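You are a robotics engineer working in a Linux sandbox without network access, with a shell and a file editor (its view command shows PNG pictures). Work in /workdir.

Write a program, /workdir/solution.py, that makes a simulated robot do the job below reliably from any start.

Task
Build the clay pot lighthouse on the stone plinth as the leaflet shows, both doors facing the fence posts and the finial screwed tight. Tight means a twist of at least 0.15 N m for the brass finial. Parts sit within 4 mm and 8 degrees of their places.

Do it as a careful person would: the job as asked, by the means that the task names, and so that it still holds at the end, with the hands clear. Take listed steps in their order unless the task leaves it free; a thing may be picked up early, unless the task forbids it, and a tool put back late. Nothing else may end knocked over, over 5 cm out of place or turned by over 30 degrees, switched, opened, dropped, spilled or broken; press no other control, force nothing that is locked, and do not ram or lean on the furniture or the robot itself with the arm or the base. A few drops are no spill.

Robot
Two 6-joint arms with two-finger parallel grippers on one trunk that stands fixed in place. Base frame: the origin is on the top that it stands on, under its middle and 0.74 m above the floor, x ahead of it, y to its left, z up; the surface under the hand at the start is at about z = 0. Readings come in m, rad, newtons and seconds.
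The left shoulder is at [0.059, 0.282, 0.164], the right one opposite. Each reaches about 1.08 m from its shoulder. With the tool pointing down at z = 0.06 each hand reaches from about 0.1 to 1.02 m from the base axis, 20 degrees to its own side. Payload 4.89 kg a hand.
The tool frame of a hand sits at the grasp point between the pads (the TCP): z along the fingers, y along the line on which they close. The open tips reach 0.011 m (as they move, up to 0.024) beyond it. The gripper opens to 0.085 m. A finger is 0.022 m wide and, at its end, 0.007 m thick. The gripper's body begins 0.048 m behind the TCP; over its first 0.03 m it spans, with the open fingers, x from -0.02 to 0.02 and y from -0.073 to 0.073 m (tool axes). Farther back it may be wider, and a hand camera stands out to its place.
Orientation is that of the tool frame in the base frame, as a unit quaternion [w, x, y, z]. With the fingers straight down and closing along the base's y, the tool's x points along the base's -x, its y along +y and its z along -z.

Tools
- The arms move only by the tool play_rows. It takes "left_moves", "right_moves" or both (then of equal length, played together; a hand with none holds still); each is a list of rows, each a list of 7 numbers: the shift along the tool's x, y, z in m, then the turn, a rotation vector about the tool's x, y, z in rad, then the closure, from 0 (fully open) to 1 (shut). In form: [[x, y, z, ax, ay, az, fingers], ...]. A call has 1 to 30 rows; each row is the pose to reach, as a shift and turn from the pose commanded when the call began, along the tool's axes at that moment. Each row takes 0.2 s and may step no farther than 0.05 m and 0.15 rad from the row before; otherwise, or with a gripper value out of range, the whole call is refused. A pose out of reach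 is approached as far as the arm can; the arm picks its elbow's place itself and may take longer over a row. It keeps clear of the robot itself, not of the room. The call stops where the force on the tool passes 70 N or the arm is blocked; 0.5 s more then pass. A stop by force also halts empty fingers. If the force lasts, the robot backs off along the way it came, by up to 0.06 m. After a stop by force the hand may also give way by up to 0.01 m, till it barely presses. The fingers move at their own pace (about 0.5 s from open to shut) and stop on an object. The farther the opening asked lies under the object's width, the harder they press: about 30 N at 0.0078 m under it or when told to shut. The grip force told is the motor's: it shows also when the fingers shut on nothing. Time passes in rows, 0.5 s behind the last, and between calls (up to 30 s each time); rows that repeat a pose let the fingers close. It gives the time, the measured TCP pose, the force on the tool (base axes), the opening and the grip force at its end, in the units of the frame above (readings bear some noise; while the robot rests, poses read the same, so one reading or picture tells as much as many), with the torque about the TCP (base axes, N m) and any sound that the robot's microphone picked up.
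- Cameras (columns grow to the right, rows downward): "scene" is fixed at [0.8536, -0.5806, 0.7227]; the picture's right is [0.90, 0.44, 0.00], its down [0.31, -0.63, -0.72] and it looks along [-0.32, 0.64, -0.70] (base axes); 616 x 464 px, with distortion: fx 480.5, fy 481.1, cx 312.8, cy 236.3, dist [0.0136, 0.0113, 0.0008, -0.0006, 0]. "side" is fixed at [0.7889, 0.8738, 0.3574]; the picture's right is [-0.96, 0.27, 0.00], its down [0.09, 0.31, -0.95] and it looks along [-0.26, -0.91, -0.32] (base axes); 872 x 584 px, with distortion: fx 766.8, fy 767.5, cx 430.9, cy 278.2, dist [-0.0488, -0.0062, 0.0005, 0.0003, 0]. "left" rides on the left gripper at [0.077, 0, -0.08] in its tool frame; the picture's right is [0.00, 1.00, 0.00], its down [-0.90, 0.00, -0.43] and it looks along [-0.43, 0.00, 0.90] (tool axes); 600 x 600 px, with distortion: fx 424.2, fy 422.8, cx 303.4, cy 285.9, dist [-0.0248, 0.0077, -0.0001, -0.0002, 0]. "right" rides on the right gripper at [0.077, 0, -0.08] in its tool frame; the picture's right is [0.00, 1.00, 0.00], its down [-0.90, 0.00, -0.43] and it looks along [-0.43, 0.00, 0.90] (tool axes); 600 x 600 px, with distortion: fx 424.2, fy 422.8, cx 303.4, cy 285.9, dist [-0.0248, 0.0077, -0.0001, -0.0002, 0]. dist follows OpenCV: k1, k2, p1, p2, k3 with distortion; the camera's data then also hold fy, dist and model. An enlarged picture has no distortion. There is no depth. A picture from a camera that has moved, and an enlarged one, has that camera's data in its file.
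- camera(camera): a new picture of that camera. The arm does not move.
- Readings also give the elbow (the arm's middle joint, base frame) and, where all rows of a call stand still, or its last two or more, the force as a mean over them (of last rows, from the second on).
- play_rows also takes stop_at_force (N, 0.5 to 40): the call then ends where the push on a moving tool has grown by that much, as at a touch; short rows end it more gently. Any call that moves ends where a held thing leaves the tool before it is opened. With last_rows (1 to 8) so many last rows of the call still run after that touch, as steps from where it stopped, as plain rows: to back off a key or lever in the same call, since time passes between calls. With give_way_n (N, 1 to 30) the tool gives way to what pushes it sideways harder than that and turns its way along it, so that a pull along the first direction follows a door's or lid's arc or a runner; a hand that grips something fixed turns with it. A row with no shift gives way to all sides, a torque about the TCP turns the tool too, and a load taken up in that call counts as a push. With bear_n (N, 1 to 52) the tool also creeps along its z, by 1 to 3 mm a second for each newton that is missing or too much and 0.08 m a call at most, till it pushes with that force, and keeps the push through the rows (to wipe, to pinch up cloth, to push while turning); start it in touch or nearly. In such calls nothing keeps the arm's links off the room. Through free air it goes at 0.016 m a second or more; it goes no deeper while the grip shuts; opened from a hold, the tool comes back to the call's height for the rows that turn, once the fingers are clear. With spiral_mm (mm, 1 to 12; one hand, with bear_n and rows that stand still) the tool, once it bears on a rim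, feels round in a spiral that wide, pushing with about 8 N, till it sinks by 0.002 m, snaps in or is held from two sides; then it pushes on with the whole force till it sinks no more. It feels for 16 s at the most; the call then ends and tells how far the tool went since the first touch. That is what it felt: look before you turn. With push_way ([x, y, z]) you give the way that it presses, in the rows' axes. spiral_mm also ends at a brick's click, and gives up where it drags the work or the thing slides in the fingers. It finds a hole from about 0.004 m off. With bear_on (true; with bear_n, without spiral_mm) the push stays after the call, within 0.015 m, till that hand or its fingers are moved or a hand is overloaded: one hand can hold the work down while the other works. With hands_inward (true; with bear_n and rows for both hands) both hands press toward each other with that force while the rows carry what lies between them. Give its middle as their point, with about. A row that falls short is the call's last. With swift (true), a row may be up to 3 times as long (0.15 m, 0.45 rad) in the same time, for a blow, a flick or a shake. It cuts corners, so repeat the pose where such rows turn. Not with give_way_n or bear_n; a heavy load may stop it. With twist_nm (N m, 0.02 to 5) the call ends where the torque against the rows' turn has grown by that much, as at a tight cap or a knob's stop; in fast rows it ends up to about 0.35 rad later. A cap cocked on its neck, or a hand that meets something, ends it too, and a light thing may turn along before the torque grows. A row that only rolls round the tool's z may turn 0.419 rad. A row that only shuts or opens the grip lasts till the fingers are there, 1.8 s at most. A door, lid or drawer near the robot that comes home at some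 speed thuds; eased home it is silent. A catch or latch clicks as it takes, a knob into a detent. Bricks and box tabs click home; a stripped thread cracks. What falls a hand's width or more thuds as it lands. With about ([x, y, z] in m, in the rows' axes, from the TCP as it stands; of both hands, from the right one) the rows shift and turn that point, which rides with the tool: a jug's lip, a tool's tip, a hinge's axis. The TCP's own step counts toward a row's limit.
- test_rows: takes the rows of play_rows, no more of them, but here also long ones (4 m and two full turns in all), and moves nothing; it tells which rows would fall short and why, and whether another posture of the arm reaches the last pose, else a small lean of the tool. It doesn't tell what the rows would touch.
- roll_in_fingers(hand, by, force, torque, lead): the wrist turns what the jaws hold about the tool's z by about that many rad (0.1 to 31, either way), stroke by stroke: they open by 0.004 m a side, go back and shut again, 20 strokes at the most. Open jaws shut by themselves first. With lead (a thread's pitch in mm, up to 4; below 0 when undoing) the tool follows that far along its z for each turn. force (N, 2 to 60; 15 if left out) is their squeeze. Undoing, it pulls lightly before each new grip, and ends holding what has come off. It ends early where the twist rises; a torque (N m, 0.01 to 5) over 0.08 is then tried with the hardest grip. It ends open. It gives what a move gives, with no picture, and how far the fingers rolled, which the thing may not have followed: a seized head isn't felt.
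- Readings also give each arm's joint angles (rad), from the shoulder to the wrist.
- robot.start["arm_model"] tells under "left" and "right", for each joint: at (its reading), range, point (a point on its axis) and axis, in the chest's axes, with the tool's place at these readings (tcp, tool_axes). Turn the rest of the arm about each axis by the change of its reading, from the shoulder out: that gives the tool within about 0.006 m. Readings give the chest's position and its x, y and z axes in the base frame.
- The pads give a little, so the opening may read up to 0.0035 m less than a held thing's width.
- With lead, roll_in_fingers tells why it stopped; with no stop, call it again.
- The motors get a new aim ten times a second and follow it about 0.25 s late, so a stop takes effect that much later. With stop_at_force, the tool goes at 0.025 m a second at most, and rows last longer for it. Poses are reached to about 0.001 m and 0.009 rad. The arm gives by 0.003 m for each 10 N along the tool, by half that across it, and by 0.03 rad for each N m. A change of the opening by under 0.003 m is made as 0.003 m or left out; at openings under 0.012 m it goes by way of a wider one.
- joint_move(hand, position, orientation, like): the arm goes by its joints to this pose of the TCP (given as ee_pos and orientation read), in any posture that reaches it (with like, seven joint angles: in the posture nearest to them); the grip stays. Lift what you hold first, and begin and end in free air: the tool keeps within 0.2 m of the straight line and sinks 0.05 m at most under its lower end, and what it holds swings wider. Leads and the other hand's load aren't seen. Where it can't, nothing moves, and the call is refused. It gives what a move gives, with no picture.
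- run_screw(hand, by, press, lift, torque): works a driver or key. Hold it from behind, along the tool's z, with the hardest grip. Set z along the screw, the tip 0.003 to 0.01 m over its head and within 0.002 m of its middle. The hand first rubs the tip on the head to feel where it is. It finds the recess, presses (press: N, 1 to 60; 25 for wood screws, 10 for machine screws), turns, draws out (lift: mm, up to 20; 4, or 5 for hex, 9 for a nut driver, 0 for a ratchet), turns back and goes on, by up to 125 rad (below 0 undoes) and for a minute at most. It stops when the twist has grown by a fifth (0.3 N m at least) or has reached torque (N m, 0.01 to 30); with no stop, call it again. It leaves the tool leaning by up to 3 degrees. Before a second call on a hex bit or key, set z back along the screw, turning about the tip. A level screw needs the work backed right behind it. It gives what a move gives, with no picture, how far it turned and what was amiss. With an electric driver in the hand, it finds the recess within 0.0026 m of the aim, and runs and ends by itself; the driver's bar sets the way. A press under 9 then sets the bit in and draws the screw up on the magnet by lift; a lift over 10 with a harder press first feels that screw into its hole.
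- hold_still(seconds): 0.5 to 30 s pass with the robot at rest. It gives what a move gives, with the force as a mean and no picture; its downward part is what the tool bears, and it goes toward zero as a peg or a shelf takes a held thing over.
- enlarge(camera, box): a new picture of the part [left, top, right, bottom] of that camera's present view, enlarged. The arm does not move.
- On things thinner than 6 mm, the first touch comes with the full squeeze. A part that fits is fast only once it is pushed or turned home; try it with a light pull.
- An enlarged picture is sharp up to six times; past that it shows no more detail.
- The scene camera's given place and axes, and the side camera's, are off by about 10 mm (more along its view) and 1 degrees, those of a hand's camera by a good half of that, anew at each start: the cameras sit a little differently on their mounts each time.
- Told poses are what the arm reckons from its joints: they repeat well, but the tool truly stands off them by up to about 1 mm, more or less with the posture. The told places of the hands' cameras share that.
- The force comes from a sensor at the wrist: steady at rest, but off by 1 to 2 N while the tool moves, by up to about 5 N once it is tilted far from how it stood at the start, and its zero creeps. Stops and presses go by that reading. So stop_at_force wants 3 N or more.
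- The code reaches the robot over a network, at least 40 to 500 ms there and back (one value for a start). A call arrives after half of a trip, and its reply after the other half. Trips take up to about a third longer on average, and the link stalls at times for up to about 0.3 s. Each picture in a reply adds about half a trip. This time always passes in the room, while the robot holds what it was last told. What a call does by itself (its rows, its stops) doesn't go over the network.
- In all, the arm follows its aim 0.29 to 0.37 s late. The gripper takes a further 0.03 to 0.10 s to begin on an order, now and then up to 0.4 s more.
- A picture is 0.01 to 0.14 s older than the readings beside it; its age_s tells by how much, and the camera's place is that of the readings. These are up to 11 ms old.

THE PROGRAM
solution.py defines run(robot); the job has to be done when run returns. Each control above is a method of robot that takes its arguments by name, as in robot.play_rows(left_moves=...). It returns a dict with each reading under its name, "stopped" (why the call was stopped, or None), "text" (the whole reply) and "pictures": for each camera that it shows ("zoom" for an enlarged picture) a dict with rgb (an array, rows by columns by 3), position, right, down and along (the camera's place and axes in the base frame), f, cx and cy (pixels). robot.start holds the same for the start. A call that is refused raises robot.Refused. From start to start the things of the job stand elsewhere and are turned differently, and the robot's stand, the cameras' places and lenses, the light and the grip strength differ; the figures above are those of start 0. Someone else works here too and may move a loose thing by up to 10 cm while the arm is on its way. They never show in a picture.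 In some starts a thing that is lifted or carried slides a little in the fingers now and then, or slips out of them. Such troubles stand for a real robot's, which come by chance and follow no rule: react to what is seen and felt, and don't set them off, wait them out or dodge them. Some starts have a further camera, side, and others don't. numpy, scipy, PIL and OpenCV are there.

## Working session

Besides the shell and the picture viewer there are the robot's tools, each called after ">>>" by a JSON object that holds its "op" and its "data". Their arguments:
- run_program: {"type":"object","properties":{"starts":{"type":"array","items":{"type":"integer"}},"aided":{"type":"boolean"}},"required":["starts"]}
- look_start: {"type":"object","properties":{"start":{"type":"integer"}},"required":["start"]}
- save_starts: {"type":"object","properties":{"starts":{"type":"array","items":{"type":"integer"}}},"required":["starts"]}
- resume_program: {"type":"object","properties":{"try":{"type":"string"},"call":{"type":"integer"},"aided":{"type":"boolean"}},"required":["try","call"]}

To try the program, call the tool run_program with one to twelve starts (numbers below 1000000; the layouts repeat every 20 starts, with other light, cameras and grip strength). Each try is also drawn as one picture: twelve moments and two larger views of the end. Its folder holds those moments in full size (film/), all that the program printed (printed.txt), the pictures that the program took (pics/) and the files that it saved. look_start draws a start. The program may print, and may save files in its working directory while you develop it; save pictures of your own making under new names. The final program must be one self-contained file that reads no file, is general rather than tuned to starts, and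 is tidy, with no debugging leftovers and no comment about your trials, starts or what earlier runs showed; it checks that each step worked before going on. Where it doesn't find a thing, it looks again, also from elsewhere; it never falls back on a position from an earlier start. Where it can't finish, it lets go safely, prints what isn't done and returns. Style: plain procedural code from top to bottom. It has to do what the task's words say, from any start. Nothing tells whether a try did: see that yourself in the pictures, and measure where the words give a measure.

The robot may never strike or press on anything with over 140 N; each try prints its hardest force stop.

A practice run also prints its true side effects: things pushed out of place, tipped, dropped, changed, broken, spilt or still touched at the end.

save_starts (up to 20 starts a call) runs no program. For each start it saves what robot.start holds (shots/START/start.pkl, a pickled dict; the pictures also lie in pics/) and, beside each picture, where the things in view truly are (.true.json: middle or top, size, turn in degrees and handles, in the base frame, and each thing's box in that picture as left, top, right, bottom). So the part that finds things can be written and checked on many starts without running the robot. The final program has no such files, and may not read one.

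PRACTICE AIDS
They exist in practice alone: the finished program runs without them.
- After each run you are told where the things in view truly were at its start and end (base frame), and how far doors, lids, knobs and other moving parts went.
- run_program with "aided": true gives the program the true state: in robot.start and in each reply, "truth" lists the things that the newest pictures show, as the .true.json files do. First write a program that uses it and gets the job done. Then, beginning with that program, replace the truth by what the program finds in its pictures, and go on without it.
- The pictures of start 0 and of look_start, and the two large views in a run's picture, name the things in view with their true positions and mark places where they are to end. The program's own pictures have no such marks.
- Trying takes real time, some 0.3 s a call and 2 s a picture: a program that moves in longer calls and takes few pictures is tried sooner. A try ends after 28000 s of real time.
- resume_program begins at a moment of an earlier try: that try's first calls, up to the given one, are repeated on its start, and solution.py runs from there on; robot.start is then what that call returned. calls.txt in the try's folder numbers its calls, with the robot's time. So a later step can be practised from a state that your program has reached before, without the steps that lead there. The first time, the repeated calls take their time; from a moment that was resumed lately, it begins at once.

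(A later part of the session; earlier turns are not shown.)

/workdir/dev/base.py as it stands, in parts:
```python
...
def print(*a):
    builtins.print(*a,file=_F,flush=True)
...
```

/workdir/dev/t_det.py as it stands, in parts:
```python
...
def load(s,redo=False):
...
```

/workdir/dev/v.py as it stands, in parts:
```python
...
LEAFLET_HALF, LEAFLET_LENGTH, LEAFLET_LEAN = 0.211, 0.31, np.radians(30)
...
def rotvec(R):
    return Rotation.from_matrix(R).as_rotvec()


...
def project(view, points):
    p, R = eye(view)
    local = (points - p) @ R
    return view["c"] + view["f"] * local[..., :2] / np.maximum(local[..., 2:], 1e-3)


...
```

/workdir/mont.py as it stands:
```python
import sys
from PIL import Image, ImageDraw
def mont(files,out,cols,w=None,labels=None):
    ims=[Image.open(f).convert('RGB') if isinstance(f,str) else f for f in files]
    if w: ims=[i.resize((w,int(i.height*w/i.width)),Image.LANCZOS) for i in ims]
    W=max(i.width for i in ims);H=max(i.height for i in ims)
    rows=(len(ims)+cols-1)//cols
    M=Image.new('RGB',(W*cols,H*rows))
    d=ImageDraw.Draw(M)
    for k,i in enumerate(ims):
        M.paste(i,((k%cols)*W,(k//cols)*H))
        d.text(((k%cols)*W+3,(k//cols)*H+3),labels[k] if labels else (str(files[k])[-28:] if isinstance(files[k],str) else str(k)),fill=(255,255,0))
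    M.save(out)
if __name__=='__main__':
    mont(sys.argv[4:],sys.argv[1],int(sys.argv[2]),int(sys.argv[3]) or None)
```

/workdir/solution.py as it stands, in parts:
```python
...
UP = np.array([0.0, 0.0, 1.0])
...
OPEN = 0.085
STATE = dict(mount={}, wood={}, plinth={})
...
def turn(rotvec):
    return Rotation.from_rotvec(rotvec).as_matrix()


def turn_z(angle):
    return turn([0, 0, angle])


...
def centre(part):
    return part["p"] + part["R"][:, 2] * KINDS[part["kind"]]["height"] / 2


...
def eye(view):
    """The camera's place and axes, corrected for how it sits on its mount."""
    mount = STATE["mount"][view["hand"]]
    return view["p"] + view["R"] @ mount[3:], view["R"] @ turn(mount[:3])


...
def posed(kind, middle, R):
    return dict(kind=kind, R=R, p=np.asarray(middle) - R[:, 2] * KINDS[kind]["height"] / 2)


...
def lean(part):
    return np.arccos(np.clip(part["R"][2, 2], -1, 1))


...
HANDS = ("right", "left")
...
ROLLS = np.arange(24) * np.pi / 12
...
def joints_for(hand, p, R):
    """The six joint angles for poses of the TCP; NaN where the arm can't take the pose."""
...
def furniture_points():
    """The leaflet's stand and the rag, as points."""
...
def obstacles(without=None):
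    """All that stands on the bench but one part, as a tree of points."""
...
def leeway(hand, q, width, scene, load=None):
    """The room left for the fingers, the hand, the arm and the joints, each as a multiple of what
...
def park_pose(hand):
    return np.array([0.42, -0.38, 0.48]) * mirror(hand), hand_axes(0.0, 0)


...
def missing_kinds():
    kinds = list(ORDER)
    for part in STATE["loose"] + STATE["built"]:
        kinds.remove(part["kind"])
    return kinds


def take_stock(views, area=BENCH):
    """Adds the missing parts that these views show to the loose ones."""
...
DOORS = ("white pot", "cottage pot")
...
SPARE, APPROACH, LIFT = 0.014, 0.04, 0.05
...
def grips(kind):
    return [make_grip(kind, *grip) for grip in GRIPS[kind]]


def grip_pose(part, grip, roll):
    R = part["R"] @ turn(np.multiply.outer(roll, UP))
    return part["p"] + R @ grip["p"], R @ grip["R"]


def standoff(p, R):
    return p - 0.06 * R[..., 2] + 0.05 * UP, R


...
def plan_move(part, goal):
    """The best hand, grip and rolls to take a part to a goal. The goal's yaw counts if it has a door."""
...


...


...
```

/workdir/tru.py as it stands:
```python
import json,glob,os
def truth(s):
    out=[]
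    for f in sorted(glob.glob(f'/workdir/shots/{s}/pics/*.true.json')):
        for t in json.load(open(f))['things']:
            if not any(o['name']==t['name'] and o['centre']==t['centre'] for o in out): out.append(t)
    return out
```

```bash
    return [dict(kind=part["kind"], p=point, R=np.eye(3), flat=True) for point in chosen]


def plan_stopover(part, goal):
    """A move to a free place from which the goal is easier to reach."""
    best = dict(cost=np.inf)
    others = [other for other in STATE["loose"] if other is not part]
    for spot in free_spots(part, 5):
        everything, STATE["loose"] = STATE["loose"], others
        onward = plan_move(spot, dict(goal, door=False))
        STATE["loose"] = everything
        if onward["cost"] < best["cost"]:
            first = plan_move(part, dict(spot, R=turn_z(-onward["yaw"]), door=part.get("door")))
            if first["cost"] + onward["cost"] < best["cost"]:
                best = dict(first, cost=first["cost"] + onward["cost"])
    return best


# ---------------------------------------------------------------- taking and setting down


def forget(part):
    STATE["loose"] = [other for other in STATE["loose"] if other is not part]


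def confirm(part, views):
    """Measures a part anew; where it isn't there any more, it is struck from the loose ones."""
    seen = refit(views, part)
    log("confirm", part["kind"], (centre(seen) - centre(part)) * 1000, "lean %.1f score %.2f" % (np.degrees(lean(seen)), seen["score"]))  # DEV
    if seen["score"] < 0.5 or np.linalg.norm(centre(seen) - centre(part)) > 0.008:
        forget(part)
        raise Trouble(f"the {part['kind']} isn't where it was")
    part.update(seen)


def take(plan):
    hand, part, grip, roll = (plan[key] for key in ("hand", "part", "grip", "roll"))
    STATE["last"] = part["p"]
    STATE["opening"][hand] = OPEN
    go(hand, *standoff(*grip_pose(part, grip, roll)))
    views = [snap(hand)]
    confirm(part, views)
    p, R = grip_pose(part, grip, roll)
    STATE["opening"][hand] = grip["width"] + SPARE
    slide(hand, p - APPROACH * R[:, 2], R)
    if not slide(hand, p, R, 0.005, stop_at_force=5) and np.linalg.norm(pose(hand)[0] - p) > 0.002:
        forget(part)
        raise Trouble(f"the fingers met something by the {part['kind']}")
    confirm(part, views + [snap(hand)])
    p, R = grip_pose(part, grip, roll)
    if np.linalg.norm(pose(hand)[0] - p) > 0.0008:
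        slide(hand, p, R, 0.002, stop_at_force=5)
    set_fingers(hand, 0)
    forget(part)
    width = float(reading(hand, "width"))
    log("gripped", width * 1000, grip["width"] * 1000)  # DEV
    if abs(width - grip["width"]) > 0.006:
        raise Trouble(f"the fingers missed the {part['kind']}")
    p, R = pose(hand)
    STATE["held"] = dict(kind=part["kind"], p=(part["p"] - p) @ R, R=R.T @ part["R"], width=width,
                         door=part.get("door"))
    slide(hand, p + LIFT * UP, R, 0.015)


def held_part(hand):
    p, R = pose(hand)
    return dict(kind=STATE["held"]["kind"], p=p + R @ STATE["held"]["p"], R=R @ STATE["held"]["R"])


def measure_held(hand):
    """Measures how the part sits between the pads."""
    view = snap(hand)
    p, R = view["tool"]
    axes = np.kron(np.eye(2), R.T)
    guess = dict(kind=STATE["held"]["kind"], p=p + R @ STATE["held"]["p"], R=R @ STATE["held"]["R"])
    tight, loose = (fit_part([view], guess, np.diag(1 / np.array(give)) @ axes, reaches) for give, reaches in (
        ((0.008, 0.012, 0.008, 0.0007, 0.002, 0.0005), (0.002, 0.0015, 0.001, 0.001)),
        ((0.03, 0.2, 0.03, 0.006, 0.002, 0.006), (0.008, 0.005, 0.003, 0.002, 0.001, 0.001))))
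    for name, fit in (("tight", tight), ("loose", loose)):  # DEV
        log("held", name, (centre(fit) - centre(guess)) @ R * 1000, np.degrees(rotvec(fit["R"] @ guess["R"].T) @ R), "%.2f" % fit["score"], "y %.2f" % ((centre(fit) - p) @ R[:, 1] * 1000))  # DEV
    part = loose if loose["score"] > tight["score"] + 0.08 else tight
    if part["score"] < 0.4:
        raise Trouble(f"the {part['kind']} has shifted in the fingers")
    STATE["held"].update(p=(part["p"] - p) @ R - [0, (centre(part) - p) @ R[:, 1], 0], R=R.T @ part["R"])


def holding_pose(goal, height, shift=0):
    """The TCP's pose that has the held part this high over its goal."""
    R = goal["R"] @ STATE["held"]["R"].T
    return goal["p"] + height * UP + shift - R @ STATE["held"]["p"], R


def lower(hand, goal, height, shift, step, force):
    """Lowers the held part to a height over its goal, or till it touches; gives the height reached."""
    slide(hand, *holding_pose(goal, height, shift), step, stop_at_force=force)
    log("lower", "%.1f" % (height * 1000), (held_part(hand)["p"] - goal["p"]) * 1000, reading(hand, "contact_force"))  # DEV
    return held_part(hand)["p"][2] - goal["p"][2]


def thread_on(hand, goal):
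    """Feels for the hole in widening rings till the part sinks; gives the shift that worked."""
    rings = [radius * turn_z(2 * np.pi * (k + 0.5 * count % 2) / count)[:, 0]
             for radius, count in ((0, 1), (0.0015, 5), (0.003, 10), (0.0045, 13)) for k in range(count)]
    lower(hand, goal, goal["entry"] + 0.004, 0, 0.005, 5)
    for shift in rings:
        slide(hand, *holding_pose(goal, goal["entry"] + 0.003, shift))
        if lower(hand, goal, goal["entry"] - 0.005, shift, 0.001, 4) < goal["entry"] - 0.0035:
            return shift
        slide(hand, pose(hand)[0] + 0.003 * UP, pose(hand)[1])
    raise Trouble(f"the {goal['kind']} doesn't go on")


def seat(hand, goal, shift):
    """Takes the part down till it rests, giving way where it binds."""
    height, free = held_part(hand)["p"][2] - goal["p"][2], STATE["free"]
    for _ in range(12):
        push = reading(hand, "contact_force") - free
        if np.hypot(*push[:2]) > 1.5:
            shift = shift + np.clip(push / 6000, -0.001, 0.001) * [1, 1, 0]
        if height > 0.006:
            height = lower(hand, goal, max(height - 0.045, 0.004), shift, 0.005, 7)
        else:
            height = lower(hand, goal, -0.004, shift, 0.0008, 4)
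            if height < 0.0025:
                return
    raise Trouble(f"the {goal['kind']} sticks")


def let_go(hand):
    width, STATE["held"] = STATE["held"]["width"], None
    set_fingers(hand, width + SPARE)
    p, R = pose(hand)
    slide(hand, p - APPROACH * R[:, 2], R, 0.012)
    STATE["opening"][hand] = OPEN
    slide(hand, *standoff(p, R))


def screw_tight(hand, goal):
    """Sets the finial on the rod's thread and turns it till it is tight."""
    lower(hand, goal, goal["entry"] + 0.003, 0, 0.005, 5)
    lower(hand, goal, goal["entry"] - 0.004, 0, 0.0008, 4)
    checkpoint("screw")  # DEV
    for _ in range(4):
        reply = call("roll_in_fingers", hand=hand, by=25, lead=1.25, torque=0.25)
        log(reply["text"][-700:])  # DEV
        if "twist" in str(reply["stopped"]):
            break


def set_down(plan):
    """Carries the held part to its goal, lets go and gives it as the camera then sees it."""
    hand, goal = plan["hand"], plan["goal"]
    goal = dict(goal, R=goal["R"] @ turn_z(plan["yaw"]))
    if "entry" in goal:
        goal["p"] = on_plinth(hand, goal["place"])
    go(hand, *holding_pose(goal, goal.get("clear", LIFT)))
    measure_held(hand)
    STATE["free"] = reading(hand, "contact_force")
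    checkpoint("hover")  # DEV
    if goal["kind"] == "finial" and "entry" in goal:
        screw_tight(hand, goal)
    else:
        seat(hand, goal, thread_on(hand, goal) if "entry" in goal else 0)
    door = STATE["held"]["door"]
    let_go(hand)
    seen = fit_part([snap(hand)], goal, ties(0.02, 0.002, 0.001), (0.004, 0.002, 0.0012))
    log("placed", goal["kind"], (centre(seen) - centre(goal)) * 1000, "lean %.1f score %.2f" % (np.degrees(lean(seen)), seen["score"]))  # DEV
    return dict(goal, door=door)


# ---------------------------------------------------------------- the job


def on_plinth(hand, place):
    return STATE["plinth"][hand]["p"] + STATE["plinth"][hand]["R"] @ place


def leaflet_steps():
    """Each part's seat in the plinth's frame, the height over it at which its hole meets the
    rod, the dowel or the deck, and the height at which it is clear of them."""
    steps = []
    for peg, tip, kinds in ((ROD, KINDS["rod"]["height"], ORDER[:9]), (DOWEL, KINDS["dowel"]["height"], ORDER[9:11])):
        top = DECK
        for kind in kinds:
            height = KINDS[kind]["height"]
            ceiling = height - 0.004 if "pot" in kind else 0
            foot = max(top - ceiling, DECK)
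            steps.append(dict(kind=kind, place=peg + foot * UP, entry=tip - foot - ceiling, clear=tip - foot + 0.02))
            top = foot + (0.0047 if kind == "saucer" else height)
    for hole in HOLES:
        steps.append(dict(kind="post", place=hole - HOLE_DEPTH * UP, entry=HOLE_DEPTH, clear=HOLE_DEPTH + 0.03,
                          sunk=HOLE_DEPTH + 0.001))
    return steps


def fit_next(step):
    """Takes a part of the step's kind to its seat, by way of a free place where there is no direct way."""
    for _ in range(3):
        goal = dict(step, p=on_plinth("right", step["place"]), R=STATE["plinth"]["right"]["R"],
                    door=step["kind"] in DOORS)
        parts = [part for part in STATE["loose"] if part["kind"] == step["kind"]]
        if not parts:
            raise Trouble(f"no {step['kind']} was found")
        if goal["door"] and not parts[0]["door"]:
            learn_door(parts[0], [])
        direct = min((plan_move(part, goal) for part in parts), key=lambda plan: plan["cost"])
        plan = direct
        if direct["cost"] > 9:
            plan = min([direct] + [plan_stopover(part, goal) for part in parts], key=lambda plan: plan["cost"] + 2 * (plan is not direct))
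        if plan["cost"] == np.inf:
            raise Trouble(f"there is no room to take the {step['kind']}")
        log("plan", step["kind"], "direct %.1f" % direct["cost"], "cost %.1f" % plan["cost"], plan["hand"], "tilt %.0f" % np.degrees(np.arccos(-plan["grip"]["R"][2, 2])), "roll %.0f yaw %.0f" % (np.degrees(plan["roll"]), np.degrees(plan["yaw"])), plan["part"]["p"] * 1000, plan["goal"]["p"] * 1000)  # DEV
        take(plan)
        part = set_down(plan)
        if plan is direct:
            STATE["built"].append(part)
            return
        STATE["loose"].append(part)
    raise Trouble(f"the {step['kind']} can't be brought to its place")


def recover():
    hand = STATE["busy"]
    if STATE["held"] and reading(hand, "width") < STATE["held"]["width"] - 0.008:
        STATE["last"], STATE["held"] = pose(hand)[0], None
    if STATE["held"]:
        raise Trouble("still holding")
    set_fingers(hand, min(OPEN, max(STATE["opening"][hand], reading(hand, "width") + SPARE)))
    p, R = pose(hand)
    slide(hand, p - APPROACH * R[:, 2], R, 0.01)
    slide(hand, *standoff(p, R))
    search_near(STATE["last"])


def run(robot):
    STATE.update(robot=robot, reply=robot.start, mount={hand: np.zeros(6) for hand in HANDS},
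                 opening=dict.fromkeys(HANDS, OPEN), busy=None, held=None, loose=[], built=[],
                 boards=[dict(p=np.array([0.5, 0.04, 0]), R=np.eye(3), half=np.array([0.28, 0.22]), top=0.235)],
                 furniture=np.array([[0, 0, -1.0]]))
    try:
        if not resumed():  # DEV
            survey()  # DEVINDENT
        for step in leaflet_steps()[len(STATE["built"]):]:
            for attempt in range(4):
                checkpoint("step")  # DEV
                try:
                    fit_next(step)
                    break
                except Trouble as trouble:
                    print("Trouble:", trouble)
                    log("TROUBLE", trouble)  # DEV
                    if attempt == 3:
                        raise
                    recover()
        go(STATE["busy"], *park_pose(STATE["busy"]))
    except Trouble as trouble:
        print("Not done:", ", ".join(ORDER[len(STATE["built"]):]), "-", trouble)
E
cat > dev/foot.py <<'E'


import pickle, os, time, traceback
np.set_printoptions(precision=1, suppress=True, linewidth=200)
DEV = dict(n=0, views=0)
def log(*a):
    with open("trace.txt", "a") as f:
        print("%4d %6.1f" % (DEV["n"], STATE["reply"]["time"]), *a, file=f)
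def trace(name, arguments, reply):
    DEV["n"] += 1
    if name == "camera": return
    h = "left" if "left_moves" in arguments or arguments.get("hand") == "left" else "right"
    rows = arguments.get(h + "_moves", [])
    with open("moves.txt", "a") as f:
        print(DEV["n"], reply.get("time"), name, h, len(rows), reading(h, "ee_pos") * 1000, "F", reply[h + "_contact_force"], "T", reply[h + "_wrist_torque"], "w", reply[h + "_width"], reply[h + "_grasp_force"], reply[h + "_joint angles"], str(reply["stopped"])[:150], file=f)
    if reply["stopped"] and "as much as was asked" not in reply["stopped"]: log("STOP", reply["stopped"])
def keep(view):
    os.makedirs("views", exist_ok=True)
    v = dict(view); img = v.pop("img"); v.pop("free")
    v["png"] = cv2.imencode(".png", np.round(img).astype(np.uint8))[1]
    v["held"] = STATE["held"]; v["mount"] = dict(STATE["mount"]); v["wood"] = dict(STATE["wood"])
    pickle.dump(v, open("views/%04d.pkl" % DEV["n"], "wb"))
def checkpoint(tag):
    os.makedirs("states", exist_ok=True)
    pickle.dump({k: v for k, v in STATE.items() if k != "robot"}, open("states/%04d_%s.pkl" % (DEV["n"], tag), "wb"))
    if tag == "step" and len(STATE["built"]) >= STOP_AFTER: raise SystemExit
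def resumed():
    if not RESUME: return False
    reply = STATE["reply"]
    STATE.update(pickle.load(open(RESUME, "rb")))
    if "left_ee_pos" in reply: STATE["reply"] = reply
    DEV["n"] = int(os.path.basename(RESUME)[:4])
    return True
_run = run
def run(robot):
    try:
        _run(robot)
    except SystemExit:
        pass
    except Exception:
        print(traceback.format_exc()[-1500:])
    checkpoint("end")
E
cat > build.py <<'E'
import sys,re
"""build.py dev [resume.pkl|-] [stop_after] | final"""
src=open('/workdir/dev/v.py').read().rstrip('\n')+'\n'+open('/workdir/dev/m.py').read()
if sys.argv[1]=='final':
    out=[]
    for l in src.split('\n'):
        if l.endswith('# DEV'): continue
        if l.endswith('# DEVINDENT'): l=l[4:].replace('  # DEVINDENT','')
        out.append(l)
    src='\n'.join(out)
else:
    res=sys.argv[2] if len(sys.argv)>2 and sys.argv[2]!='-' else ''
    if res and not res.startswith('/'): res='/workdir/'+res
    src+='\nRESUME=%r\nSTOP_AFTER=%d\n'%(res,int(sys.argv[3]) if len(sys.argv)>3 else 99)+open('/workdir/dev/foot.py').read()
open('/workdir/solution.py','w').write(src)
E
python3 - <<'E'
s=open('/workdir/dev/v.py').read()
s=s.replace("import cv2\n","import functools\n\nimport cv2\n",1).replace("HOLE_RADIUS = 0.0073","HOLE_RADIUS, HOLE_DEPTH = 0.0073, 0.016")
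open('/workdir/dev/v.py','w').write(s)
E
python3 build.py dev
cat > dev/t_ik.py <<'E'
import sys,pickle,time; sys.path.insert(0,'/workdir')
import solution as M
from solution import *
for s in (1,10,4):
    d=pickle.load(open(f'/workdir/shots/{s}/start.pkl','rb')); STATE['reply']=d
    for h in HANDS:
        q=joints_for(h,*pose(h)); print(h,q.round(3).tolist(),d[h+'_joint angles'])
        p,R,a=arm_shape(h,np.delete(reading(h,'joint angles'),2)); print((p-pose(h)[0])*1000,np.degrees(rotvec(R@pose(h)[1].T)))
for h in HANDS:
    R=hand_axes(ROLLS,1.0); p=np.array([0.5,0.1,0.1]); q=joints_for(h,p,R); p2,R2,_=arm_shape(h,q); print(np.nanmax(abs(p2-p)),np.nanmax(abs(R2-R)))
for k in GRIPS: print(k,[round(g['width']*1000,1) for g in grips(k)])
for st in leaflet_steps(): print(st['kind'],st['place']*1000,'%.1f %.1f'%(st['entry']*1000,st['clear']*1000))
E
python3 dev/t_ik.py
```

```text
right [0.3, 0.137, 1.482, 1.618, 1.573, 0.298] [0.3, 0.136, 0.0, 1.482, 1.618, 1.571, 0.297]
[-0.3  0.6  0.3] [ 0.1 -0.   0.1]
left [0.031, 0.001, 1.724, 1.727, 1.571, 0.031] [0.031, 0.002, 0.0, 1.723, 1.726, 1.571, 0.031]
[ 0.2  0.2 -0. ] [0.  0.1 0. ]
right [0.007, 0.255, 1.473, 1.728, 1.571, 0.007] [0.007, 0.255, 0.0, 1.473, 1.728, 1.571, 0.007]
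[-0.1  0.2  0.2] [-0. -0.  0.]
left [-1.243, -0.032, 1.66, 1.628, 1.571, -1.243] [2.445, -1.471, 0.0, 1.063, -0.407, 1.571, 2.445]
[-0.1  0.3 -0.1] [-0.  0.  0.]
right [0.271, 0.273, 1.424, 1.697, 1.571, 0.271] [0.271, 0.272, 0.0, 1.426, 1.698, 1.571, 0.271]
[-0.6 -0.1 -0.1] [-0. -0.  0.]
left [-0.049, 0.256, 1.422, 1.676, 1.571, -0.049] [-0.049, 0.255, 0.0, 1.422, 1.676, 1.571, -0.049]
[-0.1  0.1  0.4] [ 0.  -0.1 -0. ]
2.7755575615628914e-16 4.440892098500626e-16
2.7755575615628914e-16 5.551115123125783e-16
spacer [np.float64(21.0), np.float64(21.0), np.float64(21.0), np.float64(21.0), np.float64(21.0), np.float64(21.0), np.float64(21.0)]
bead [np.float64(27.8), np.float64(27.8), np.float64(27.8), np.float64(27.8)]
saucer [np.float64(54.4), np.float64(54.4), np.float64(54.4)]
lantern roof [np.float64(42.0), np.float64(42.0), np.float64(42.0)]
cottage roof [np.float64(47.6), np.float64(47.6), np.float64(47.6)]
finial [np.float64(24.0)]
post [np.float64(14.0), np.float64(14.0), np.float64(14.0), np.float64(14.0), np.float64(14.0)]
white pot [np.float64(57.3), np.float64(58.1), np.float64(58.1), np.float64(60.2), np.float64(60.6), np.float64(59.7)]
red pot [np.float64(51.3), np.float64(52.3), np.float64(52.2), np.float64(54.9), np.float64(54.8), np.float64(54.0)]
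small pot [np.float64(45.6), np.float64(46.4), np.float64(46.4), np.float64(48.5), np.float64(48.6), np.float64(48.0)]
cottage pot [np.float64(43.4), np.float64(44.3), np.float64(44.4), np.float64(47.2), np.float64(47.8), np.float64(46.3)]
white pot [-25.  40.  22.] 140.4 222.0
spacer [-25.   40.   87.6] 136.4 156.4
red pot [-25.   40.   73.1] 100.4 170.9
spacer [-25.   40.  127.6] 96.4 116.4
small pot [-25.   40.  116.9] 60.4 127.1
saucer [-25.   40.  167.6] 56.4 76.4
bead [-25.   40.  172.3] 51.7 71.7
lantern roof [-25.   40.  198.3] 25.7 45.7
finial [-25.   40.  214.3] 9.7 29.7
cottage pot [-28. -55.  22.] 16.0 73.0
cottage roof [-28. -55.  63.] 12.0 32.0
post [ 54. -75.   6.] 16.0 46.0
post [ 54. -25.   6.] 16.0 46.0
post [54. 25.  6.] 16.0 46.0
post [54. 75.  6.] 16.0 46.0
```

```bash
cd /workdir; cat > dev/t_plan.py <<'E'
import sys,pickle,time; sys.path.insert(0,'/workdir'); sys.path.insert(0,'/workdir/dev')
import solution as M
from solution import *
import t_det, v
for s in map(int,sys.argv[1:]):
    V,T=t_det.load(s); V=V[:4]+V[7:11]
    STATE.update(v.STATE); STATE.update(loose=[],built=[],busy='right',held=None,idle={h:joints_for(h,*park_pose(h)) for h in HANDS},opening=dict.fromkeys(HANDS,OPEN))
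    STATE['furniture']=furniture_points(); M.log=lambda *a:None
    take_stock(V)
    for t in T:
        if not any(np.linalg.norm(centre(p)-t['centre'])<0.02 for p in STATE['loose']):
            R=np.eye(3) if t['tilt']<45 else turn_z(np.radians(t['yaw']))@turn([0,np.pi/2,0])
            if t['kind'] in missing_kinds(): STATE['loose'].append(dict(posed(t['kind'],t['centre'],R),door=True))
    o='%d:'%s; t0=time.time()
    for step in leaflet_steps():
        goal=dict(step,p=on_plinth('right',step['place']),R=STATE['plinth']['right']['R'],door=step['kind'] in DOORS)
        parts=[p for p in STATE['loose'] if p['kind']==step['kind']]
        d=min((plan_move(p,goal) for p in parts),key=lambda p:p['cost'])
        o+=' %s %.1f'%(step['kind'][:4],d['cost'])
        if d['cost']<np.inf: o+='%s%.0f'%(d['hand'][0],np.degrees(np.arccos(-d['grip']['R'][2,2]))); part=d['part']
        else: part=parts[0]
        if d['cost']>6:
            st=plan_stopover(part,goal); o+='[via %.1f]'%st['cost']
        forget(part); STATE['built'].append(goal)
    print(o,'%.0fs'%(time.time()-t0))
E
python3 dev/t_plan.py 1 6 7 8 9 12 13 14 15 17 19
```

```text
1: whit 9.1r60[via 5.8] spac 4.3r60 red  3.2r60 spac 6.2l40[via 5.8] smal 3.0r40 sauc inf[via inf] bead 3.4l0 lant 3.7l0 fini 2.5l0 cott 2.5r0 cott 3.1l0 post 2.5l20 post 2.8l20 post 3.1l20 post 3.1l20 28s
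6: whit inf[via 5.2] spac 3.0r60 red  2.7r60 spac 2.6r40 smal 2.4r40 sauc 2.5l0 bead 3.3r0 lant 3.2l0 fini 2.5l0 cott 2.2r40 cott 2.9l0 post 1.7r0 post 1.8r0 post 3.2l20 post 3.0l20 18s
7: whit inf[via 4.5] spac 2.8r60 red  2.5r60 spac 2.5r40 smal 2.0r60 sauc 2.2r0 bead 3.5l0 lant 3.4l0 fini 2.8l0 cott 1.8r40 cott 7.6l12[via 9.6] post 2.3r0 post 3.9l20 post 164.4l20[via inf] post inf[via inf] 28s
8: whit 4.1l60 spac 3.7r60 red  inf[via 5.8] spac 3.1r40 smal 2.2r40 sauc 2.9l0 bead 3.6l0 lant 5.8l0 fini 3.0l0 cott 2.3r40 cott 3.0l0 post 2.4r20 post 2.8r0 post 3.7l20 post inf[via inf] 21s
9: whit 3.5r60 spac 3.6r60 red  3.2r60 spac 2.8r40 smal 2.6r40 sauc 2.8r0 bead 3.3r0 lant 8.3l12[via 10.8] fini 2.4l0 cott 2.3r0 cott 2.7l0 post 2.1r20 post 2.5r20 post 3.2l20 post 2.8l20 15s
12: whit 3.2r60 spac 3.2r60 red  3.2r60 spac 2.7r40 smal 2.2r40 sauc 8.2l15[via 17.2] bead 3.2r0 lant inf[via inf] fini 3.0l0 cott 2.1r0 cott 2.7r0 post 3.0r20 post 3.3r20 post 5.8r20 post inf[via 11.9] 19s
13: whit 2.7r60 spac 2.8r60 red  2.3r68 spac 2.4r60 smal 2.0r60 sauc 4.0l0 bead 3.4l0 lant 2.5l0 fini 2.5l0 cott 1.8r40 cott 2.2r0 post 2.2r20 post 3.0l20 post 3.4l20 post 4.3l20 13s
14: whit 4.5r60 spac 3.6r60 red  3.4r60 spac 2.7r40 smal 2.6r60 sauc 2.9l0 bead 3.3r0 lant 2.4l0 fini 2.5l0 cott 2.6r40 cott 4.6l0 post 2.1r0 post 2.6r20 post 3.2l20 post 3.1l20 13s
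15: whit 2.6r60 spac 2.8r60 red  2.2r68 spac 2.5r40 smal 2.0r40 sauc 4.4r15 bead 3.5l0 lant inf[via inf] fini 3.0l0 cott 1.9r40 cott inf[via inf] post 2.0r0 post 2.7r20 post 2.9r20 post 4.8l20 16s
17: whit inf[via 4.6] spac 3.1r60 red  3.9r60 spac 2.6r40 smal 2.2r40 sauc 4.6r15 bead 3.5r0 lant 8.1l12[via 11.4] fini 3.5l0 cott 2.0r40 cott inf[via inf] post 2.4r0 post 3.1r20 post inf[via 10.8] post inf[via 11.1] 31s
19: whit inf[via 4.3] spac 2.8r60 red  2.5r68 spac 2.5r40 smal 2.0r60 sauc 3.2r0 bead 3.3l0 lant 2.6l0 fini 2.5l0 cott 2.3r0 cott 2.6l0 post 2.7l20 post 3.1r20 post 3.5l20 post inf[via inf] 23s
```

```bash
cd /workdir; cat > dev/t_why.py <<'E'
import sys,pickle,time; sys.path.insert(0,'/workdir'); sys.path.insert(0,'/workdir/dev')
import solution as M
from solution import *
import t_det, v
def why(hand,part,grip,scene):
    p, R = grip_pose(part, grip, ROLLS)
    back = p - APPROACH * R[..., 2]
    loose = np.concatenate([np.linspace(p, back, 4), np.linspace(back, standoff(p, R)[0], 3)[1:]])
    q = joints_for(hand, np.concatenate([loose[::-1], np.linspace(p, p + part.get("clear", LIFT) * UP, 5)]), R[None])
    room = np.minimum(leeway(hand, q[:6], grip["width"] + SPARE, scene).min(0), leeway(hand, q[6:], grip["width"], scene).min(0))
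    k=room.min(1).argmax(); return room[k],np.degrees(ROLLS[k]),q[5,k]
for a in sys.argv[1:]:
    s,kind=a.split(':'); s=int(s)
    V,T=t_det.load(s); V=V[:4]+V[7:11]
    STATE.update(v.STATE); STATE.update(loose=[],built=[],busy='right',held=None,idle={h:joints_for(h,*park_pose(h)) for h in HANDS},opening=dict.fromkeys(HANDS,OPEN))
    STATE['furniture']=furniture_points(); M.log=lambda *a:None
    take_stock(V)
    for part in STATE['loose']:
        if part['kind']==kind:
            print(s,kind,part['p']*1000,'lean',np.degrees(lean(part)).round(),'leaflet',STATE['leaflet']['p']*1000,[b['p']*1000 for b in STATE['boards']])
            for g in grips(kind)[:3]: print('   ',*why('left',part,g,obstacles(part)))
E
python3 dev/t_why.py 1:saucer "15:lantern roof" "15:cottage roof" "12:lantern roof" "17:cottage roof" "17:lantern roof" "7:cottage roof" 17:post
```

```text
1 saucer [465.8 144.8  21.3] lean 160.0 leaflet [320.   -4.4   0. ] [array([502., 249.,   6.]), array([ 517., -249.,    6.])]
    [-1000. -1000. -1000. -1000.] 0.0 [0.1 1.6 1.3 6.  1.2 3. ]
    [-389.8  -78.2  -14.9    0.4] 270.0 [-0.   1.5  1.4 -0.2  1.   1.6]
    [-389.8  -78.2  -14.9    0.4] 90.0 [-0.   1.5  1.4 -0.2  1.  -1.6]
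15 lantern roof [560.4 524.7   0.1] lean 0.0 leaflet [340. 101.   0.] [array([502., 354.,   6.]), array([ 499., -150.,    6.])]
    [ 4.9  5.4 -0.6  4.2] 285.0 [-0.5  0.3  2.1  2.4  1.6 -1.8]
    [ 7.3  5.4 -0.1  5.5] 270.0 [-0.4  0.3  2.1  2.6  1.8 -2. ]
    [ 7.3  5.4 -0.1  5.5] 90.0 [-0.4  0.3  2.1  2.6  1.8  1.2]
15 cottage roof [477.5 560.1   0.1] lean 0.0 leaflet [340. 101.   0.] [array([502., 354.,   6.]), array([ 499., -150.,    6.])]
    [ 5.   5.4 -0.9  2.2] 285.0 [-0.6  0.2  2.3  2.5  1.6 -1.9]
    [ 7.7  5.4 -0.4  3.7] 285.0 [-0.5  0.2  2.3  2.6  1.8 -1.8]
    [ 7.7  5.4 -0.4  3.7] 105.0 [-0.5  0.2  2.3  2.6  1.8  1.3]
12 lantern roof [638.5 193.4   7.4] lean 21.0 leaflet [320.   23.1   0. ] [array([499., 249.,   6.]), array([ 487., -246.,    6.])]
    [ 5.1  5.4 -1.4  6.2] 210.0 [ 0.1  0.7  1.4  1.7  1.5 -2.5]
    [ 7.9  5.4 -0.6 -0.1] 180.0 [ 0.1  0.6  1.6  2.   1.6 -3. ]
    [ 7.9  5.4 -0.6 11.9] 0.0 [0.1 0.6 1.6 2.  1.6 0.1]
17 cottage roof [700.6 216.8   0.2] lean 0.0 leaflet [335.   30.5   0. ] [array([502., 300.,   6.]), array([ 529., -198.,    6.])]
    [ 5.3  5.4 -0.9  2.7] 195.0 [ 0.1  0.6  1.6  2.2  1.6 -2.8]
    [ 7.   5.4 -0.4  6.5] 210.0 [ 0.2  0.6  1.7  2.5  1.7 -2.5]
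    [ 7.   5.4 -0.4 12.1] 29.999999999999996 [0.2 0.6 1.7 2.5 1.7 0.7]
17 lantern roof [621.  290.8   9.1] lean 0.0 leaflet [335.   30.5   0. ] [array([502., 300.,   6.]), array([ 529., -198.,    6.])]
    [ 4.9  5.4  0.1 10. ] 285.0 [-0.   0.4  1.9  2.3  1.6 -1.3]
    [7.7 5.4 0.5 8.6] 224.99999999999997 [ 0.1  0.4  2.   2.6  1.7 -2.3]
    [7.7 5.4 0.5 9.6] 45.0 [0.1 0.4 2.  2.6 1.7 0.8]
7 cottage roof [697.6 293.4   0. ] lean 0.0 leaflet [355.   83.3   0. ] [array([499., 351.,   6.]), array([ 502., -150.,    6.])]
    [ 4.7  5.4  0.1 10. ] 0.0 [-0.   0.6  1.7  2.3  1.6 -0. ]
    [7.4 5.4 0.6 8.4] 224.99999999999997 [ 0.   0.6  1.8  2.5  1.7 -2.3]
    [ 7.4  5.4  0.6 10.7] 45.0 [0.  0.6 1.8 2.5 1.7 0.8]
17 post [326.5 304.6   0. ] lean 0.0 leaflet [335.   30.5   0. ] [array([502., 300.,   6.]), array([ 529., -198.,    6.])]
    [7.7 5.4 0.8 1.4] 105.0 [-0.1 -0.3  2.6  2.4  1.6  1.8]
    [7.5 5.4 2.9 4.5] 344.99999999999994 [ 0.  -0.   2.4  2.   1.7 -0.2]
    [6.4 5.4 2.8 3.2] 150.0 [ 0.1 -0.   2.4  2.   1.7  2.7]
17 post [656.6 466.2   0.1] lean 0.0 leaflet [335.   30.5   0. ] [array([502., 300.,   6.]), array([ 529., -198.,    6.])]
    [ 9.5  5.4 -0.3  6.3] 0.0 [-0.3  0.5  1.8  2.3  1.6 -0.3]
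    [ 9.5  5.4 -0.   4.2] 90.0 [-0.4  0.5  1.8  2.1  1.3  1.1]
    [ 9.5  5.4 -0.   4.2] 270.0 [-0.4  0.5  1.8  2.1  1.3 -2. ]
17 post [678.9 368.9   0.1] lean 0.0 leaflet [335.   30.5   0. ] [array([502., 300.,   6.]), array([ 529., -198.,    6.])]
    [ 9.5  5.4 -0.3  8.4] 285.0 [-0.1  0.5  1.8  2.3  1.6 -1.4]
    [ 9.5  5.4 -0.1 -0. ] 180.0 [-0.2  0.4  2.   2.8  1.5  3. ]
    [ 9.5  5.4 -0.1  8.7] 14.999999999999998 [-0.1  0.4  2.   2.8  1.6  0.1]
17 post [680.3 135.1   0.2] lean 0.0 leaflet [335.   30.5   0. ] [array([502., 300.,   6.]), array([ 529., -198.,    6.])]
    [ 9.5  5.4 -0.1  7.6] 210.0 [ 0.2  0.6  1.6  2.2  1.6 -2.4]
    [ 9.5  5.2  0.6 12. ] 224.99999999999997 [ 0.4  0.6  1.7  2.4  1.9 -2. ]
    [ 9.5  2.9  0.6 12. ] 45.0 [0.4 0.6 1.7 2.4 1.9 1.1]
```

```bash
cd /workdir; cat > dev/t_leaf.py <<'E'
import sys; sys.path.insert(0,'dev')
from t_det import *
ims=[]
for s in (17,15,7):
    V,T=load(s); L=STATE['leaflet']; print(s,L['p']*1000,np.degrees(rotvec(L['R'])))
    for k in (1,8,5,12):
        v=V[k]; im=v['img'].astype(np.uint8).copy()
        for ln,col in((0.31,(255,0,0)),(0.297,(0,255,0))):
            C=np.array([[-u*np.sin(LEAFLET_LEAN),a,u*np.cos(LEAFLET_LEAN)] for a,u in((-.211,0),(.211,0),(.211,ln),(-.211,ln),(-.211,0))])
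            X=np.vstack([np.linspace(a,b,40) for a,b in zip(C,C[1:])])@L['R'].T+L['p']
            for u in project(v,X): 
                if abs(u).max()<2000: cv2.circle(im,tuple(int(c) for c in u),1,col,-1)
        ims.append(Image.fromarray(im))
mont(ims,'pics/t.png',4,450)
E
python3 dev/t_leaf.py; cat runs/008_start17/printed.txt | head; ls runs/008_start17
```

```text
17 [335.   30.5   0. ] [0. 0. 2.]
15 [340. 101.   0.] [ 0.  0. -8.]
7 [355.   83.3   0. ] [ 0.  0. -4.]
calls.txt
film
film.png
log.pkl
pics
printed.txt
solution.py
trace.txt
```

View /workdir/pics/t.png

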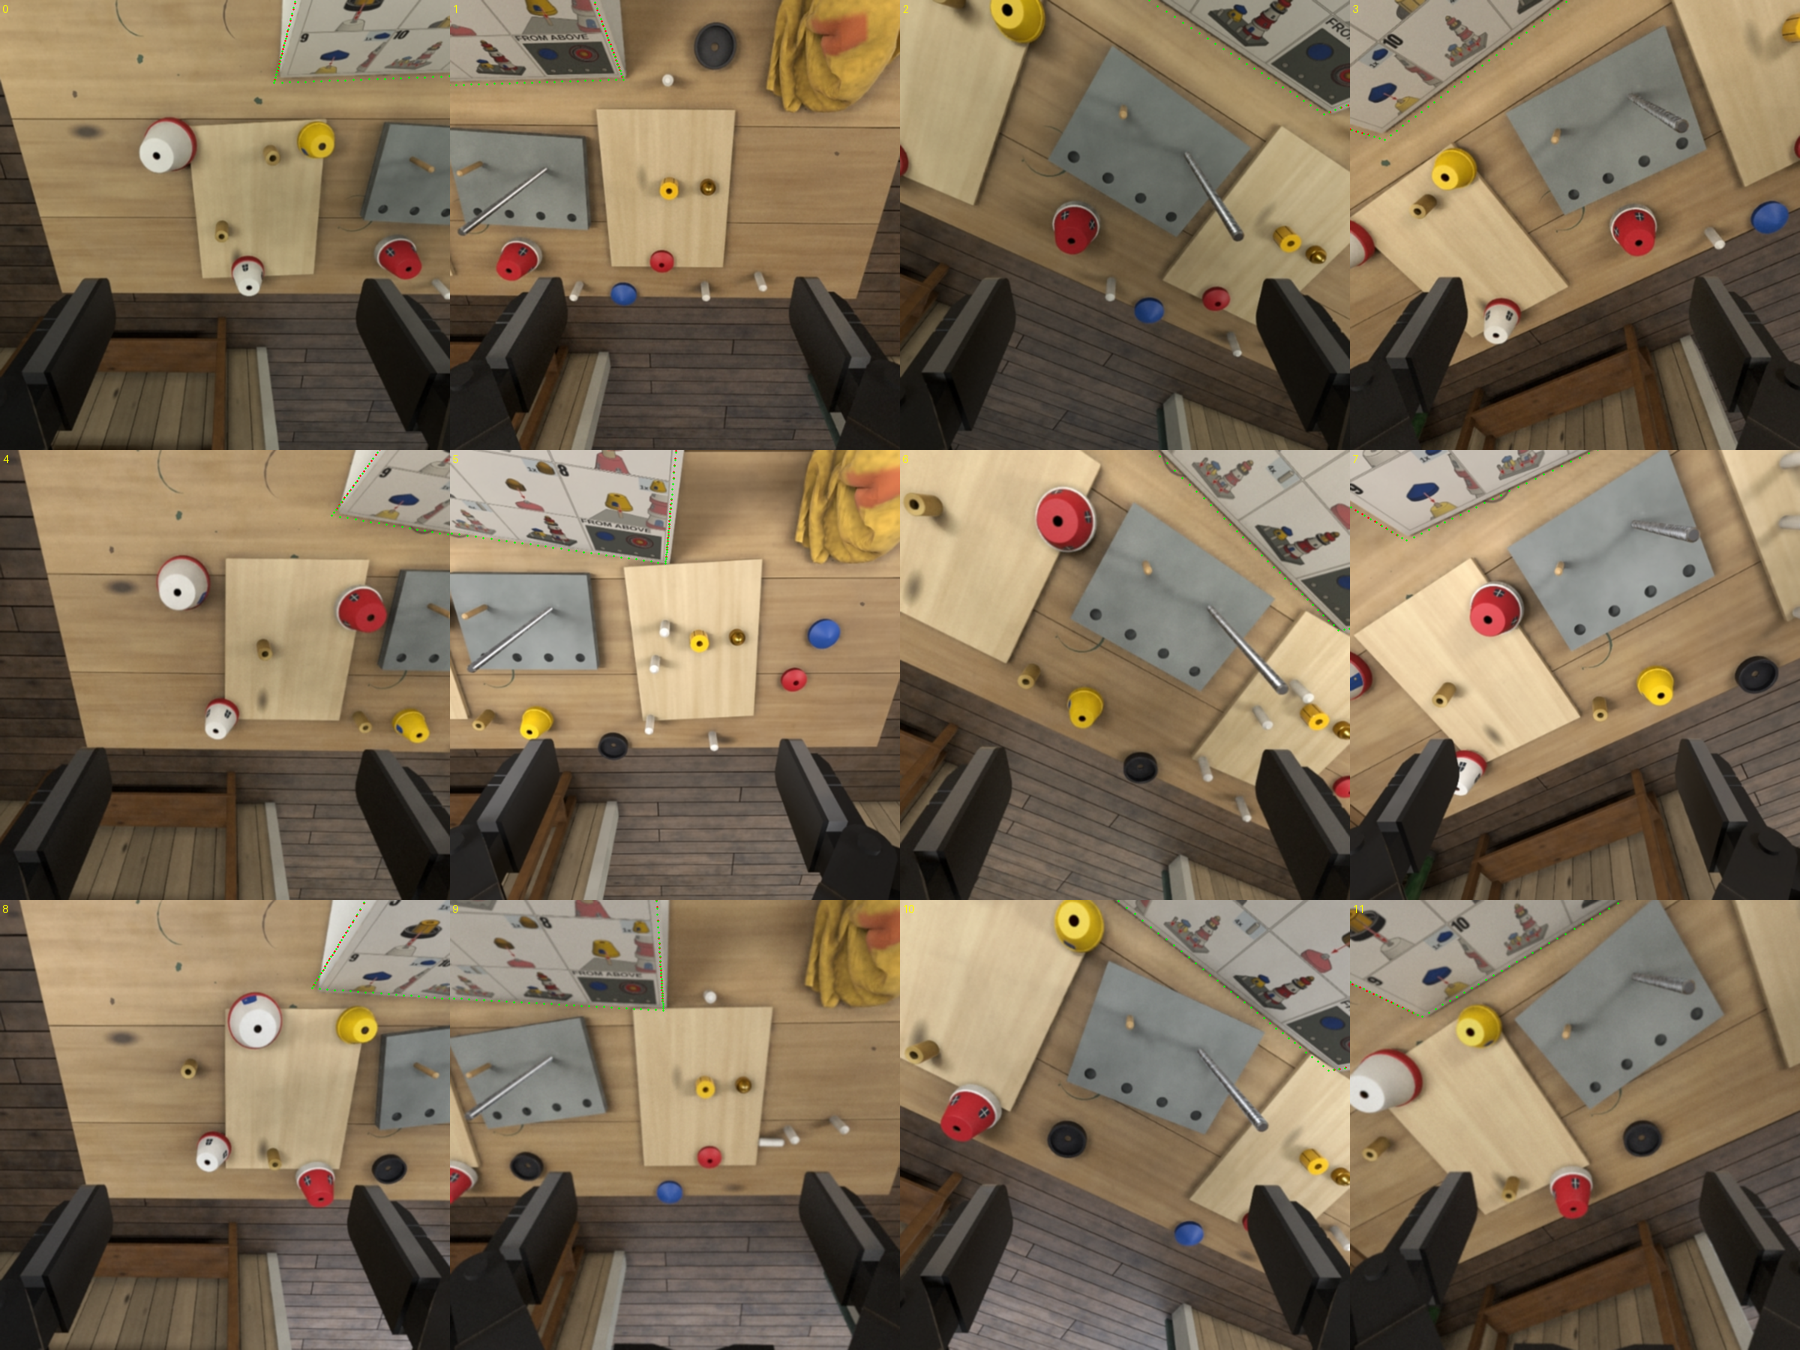

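```bash
cd /workdir; cat > dev/t_leaf2.py <<'E'
import sys,pickle; sys.path.insert(0,'/workdir'); sys.path.insert(0,'dev')
from solution import *
from PIL import Image
from mont import mont
ims=[]
for s,cam in ((17,'scene'),(15,'scene'),(7,'scene'),(1,'scene'),(2,'side'),(0,'side')):
    d=pickle.load(open(f'shots/{s}/start.pkl','rb'))
    if cam not in d['pictures']: continue
    P=d['pictures'][cam]; ims.append(Image.fromarray(P['rgb']).resize((900,int(900*P['rgb'].shape[0]/P['rgb'].shape[1])),Image.LANCZOS))
mont(ims,'pics/t.png',2)
E
python3 dev/t_leaf2.py
```

```text
(no output)
```

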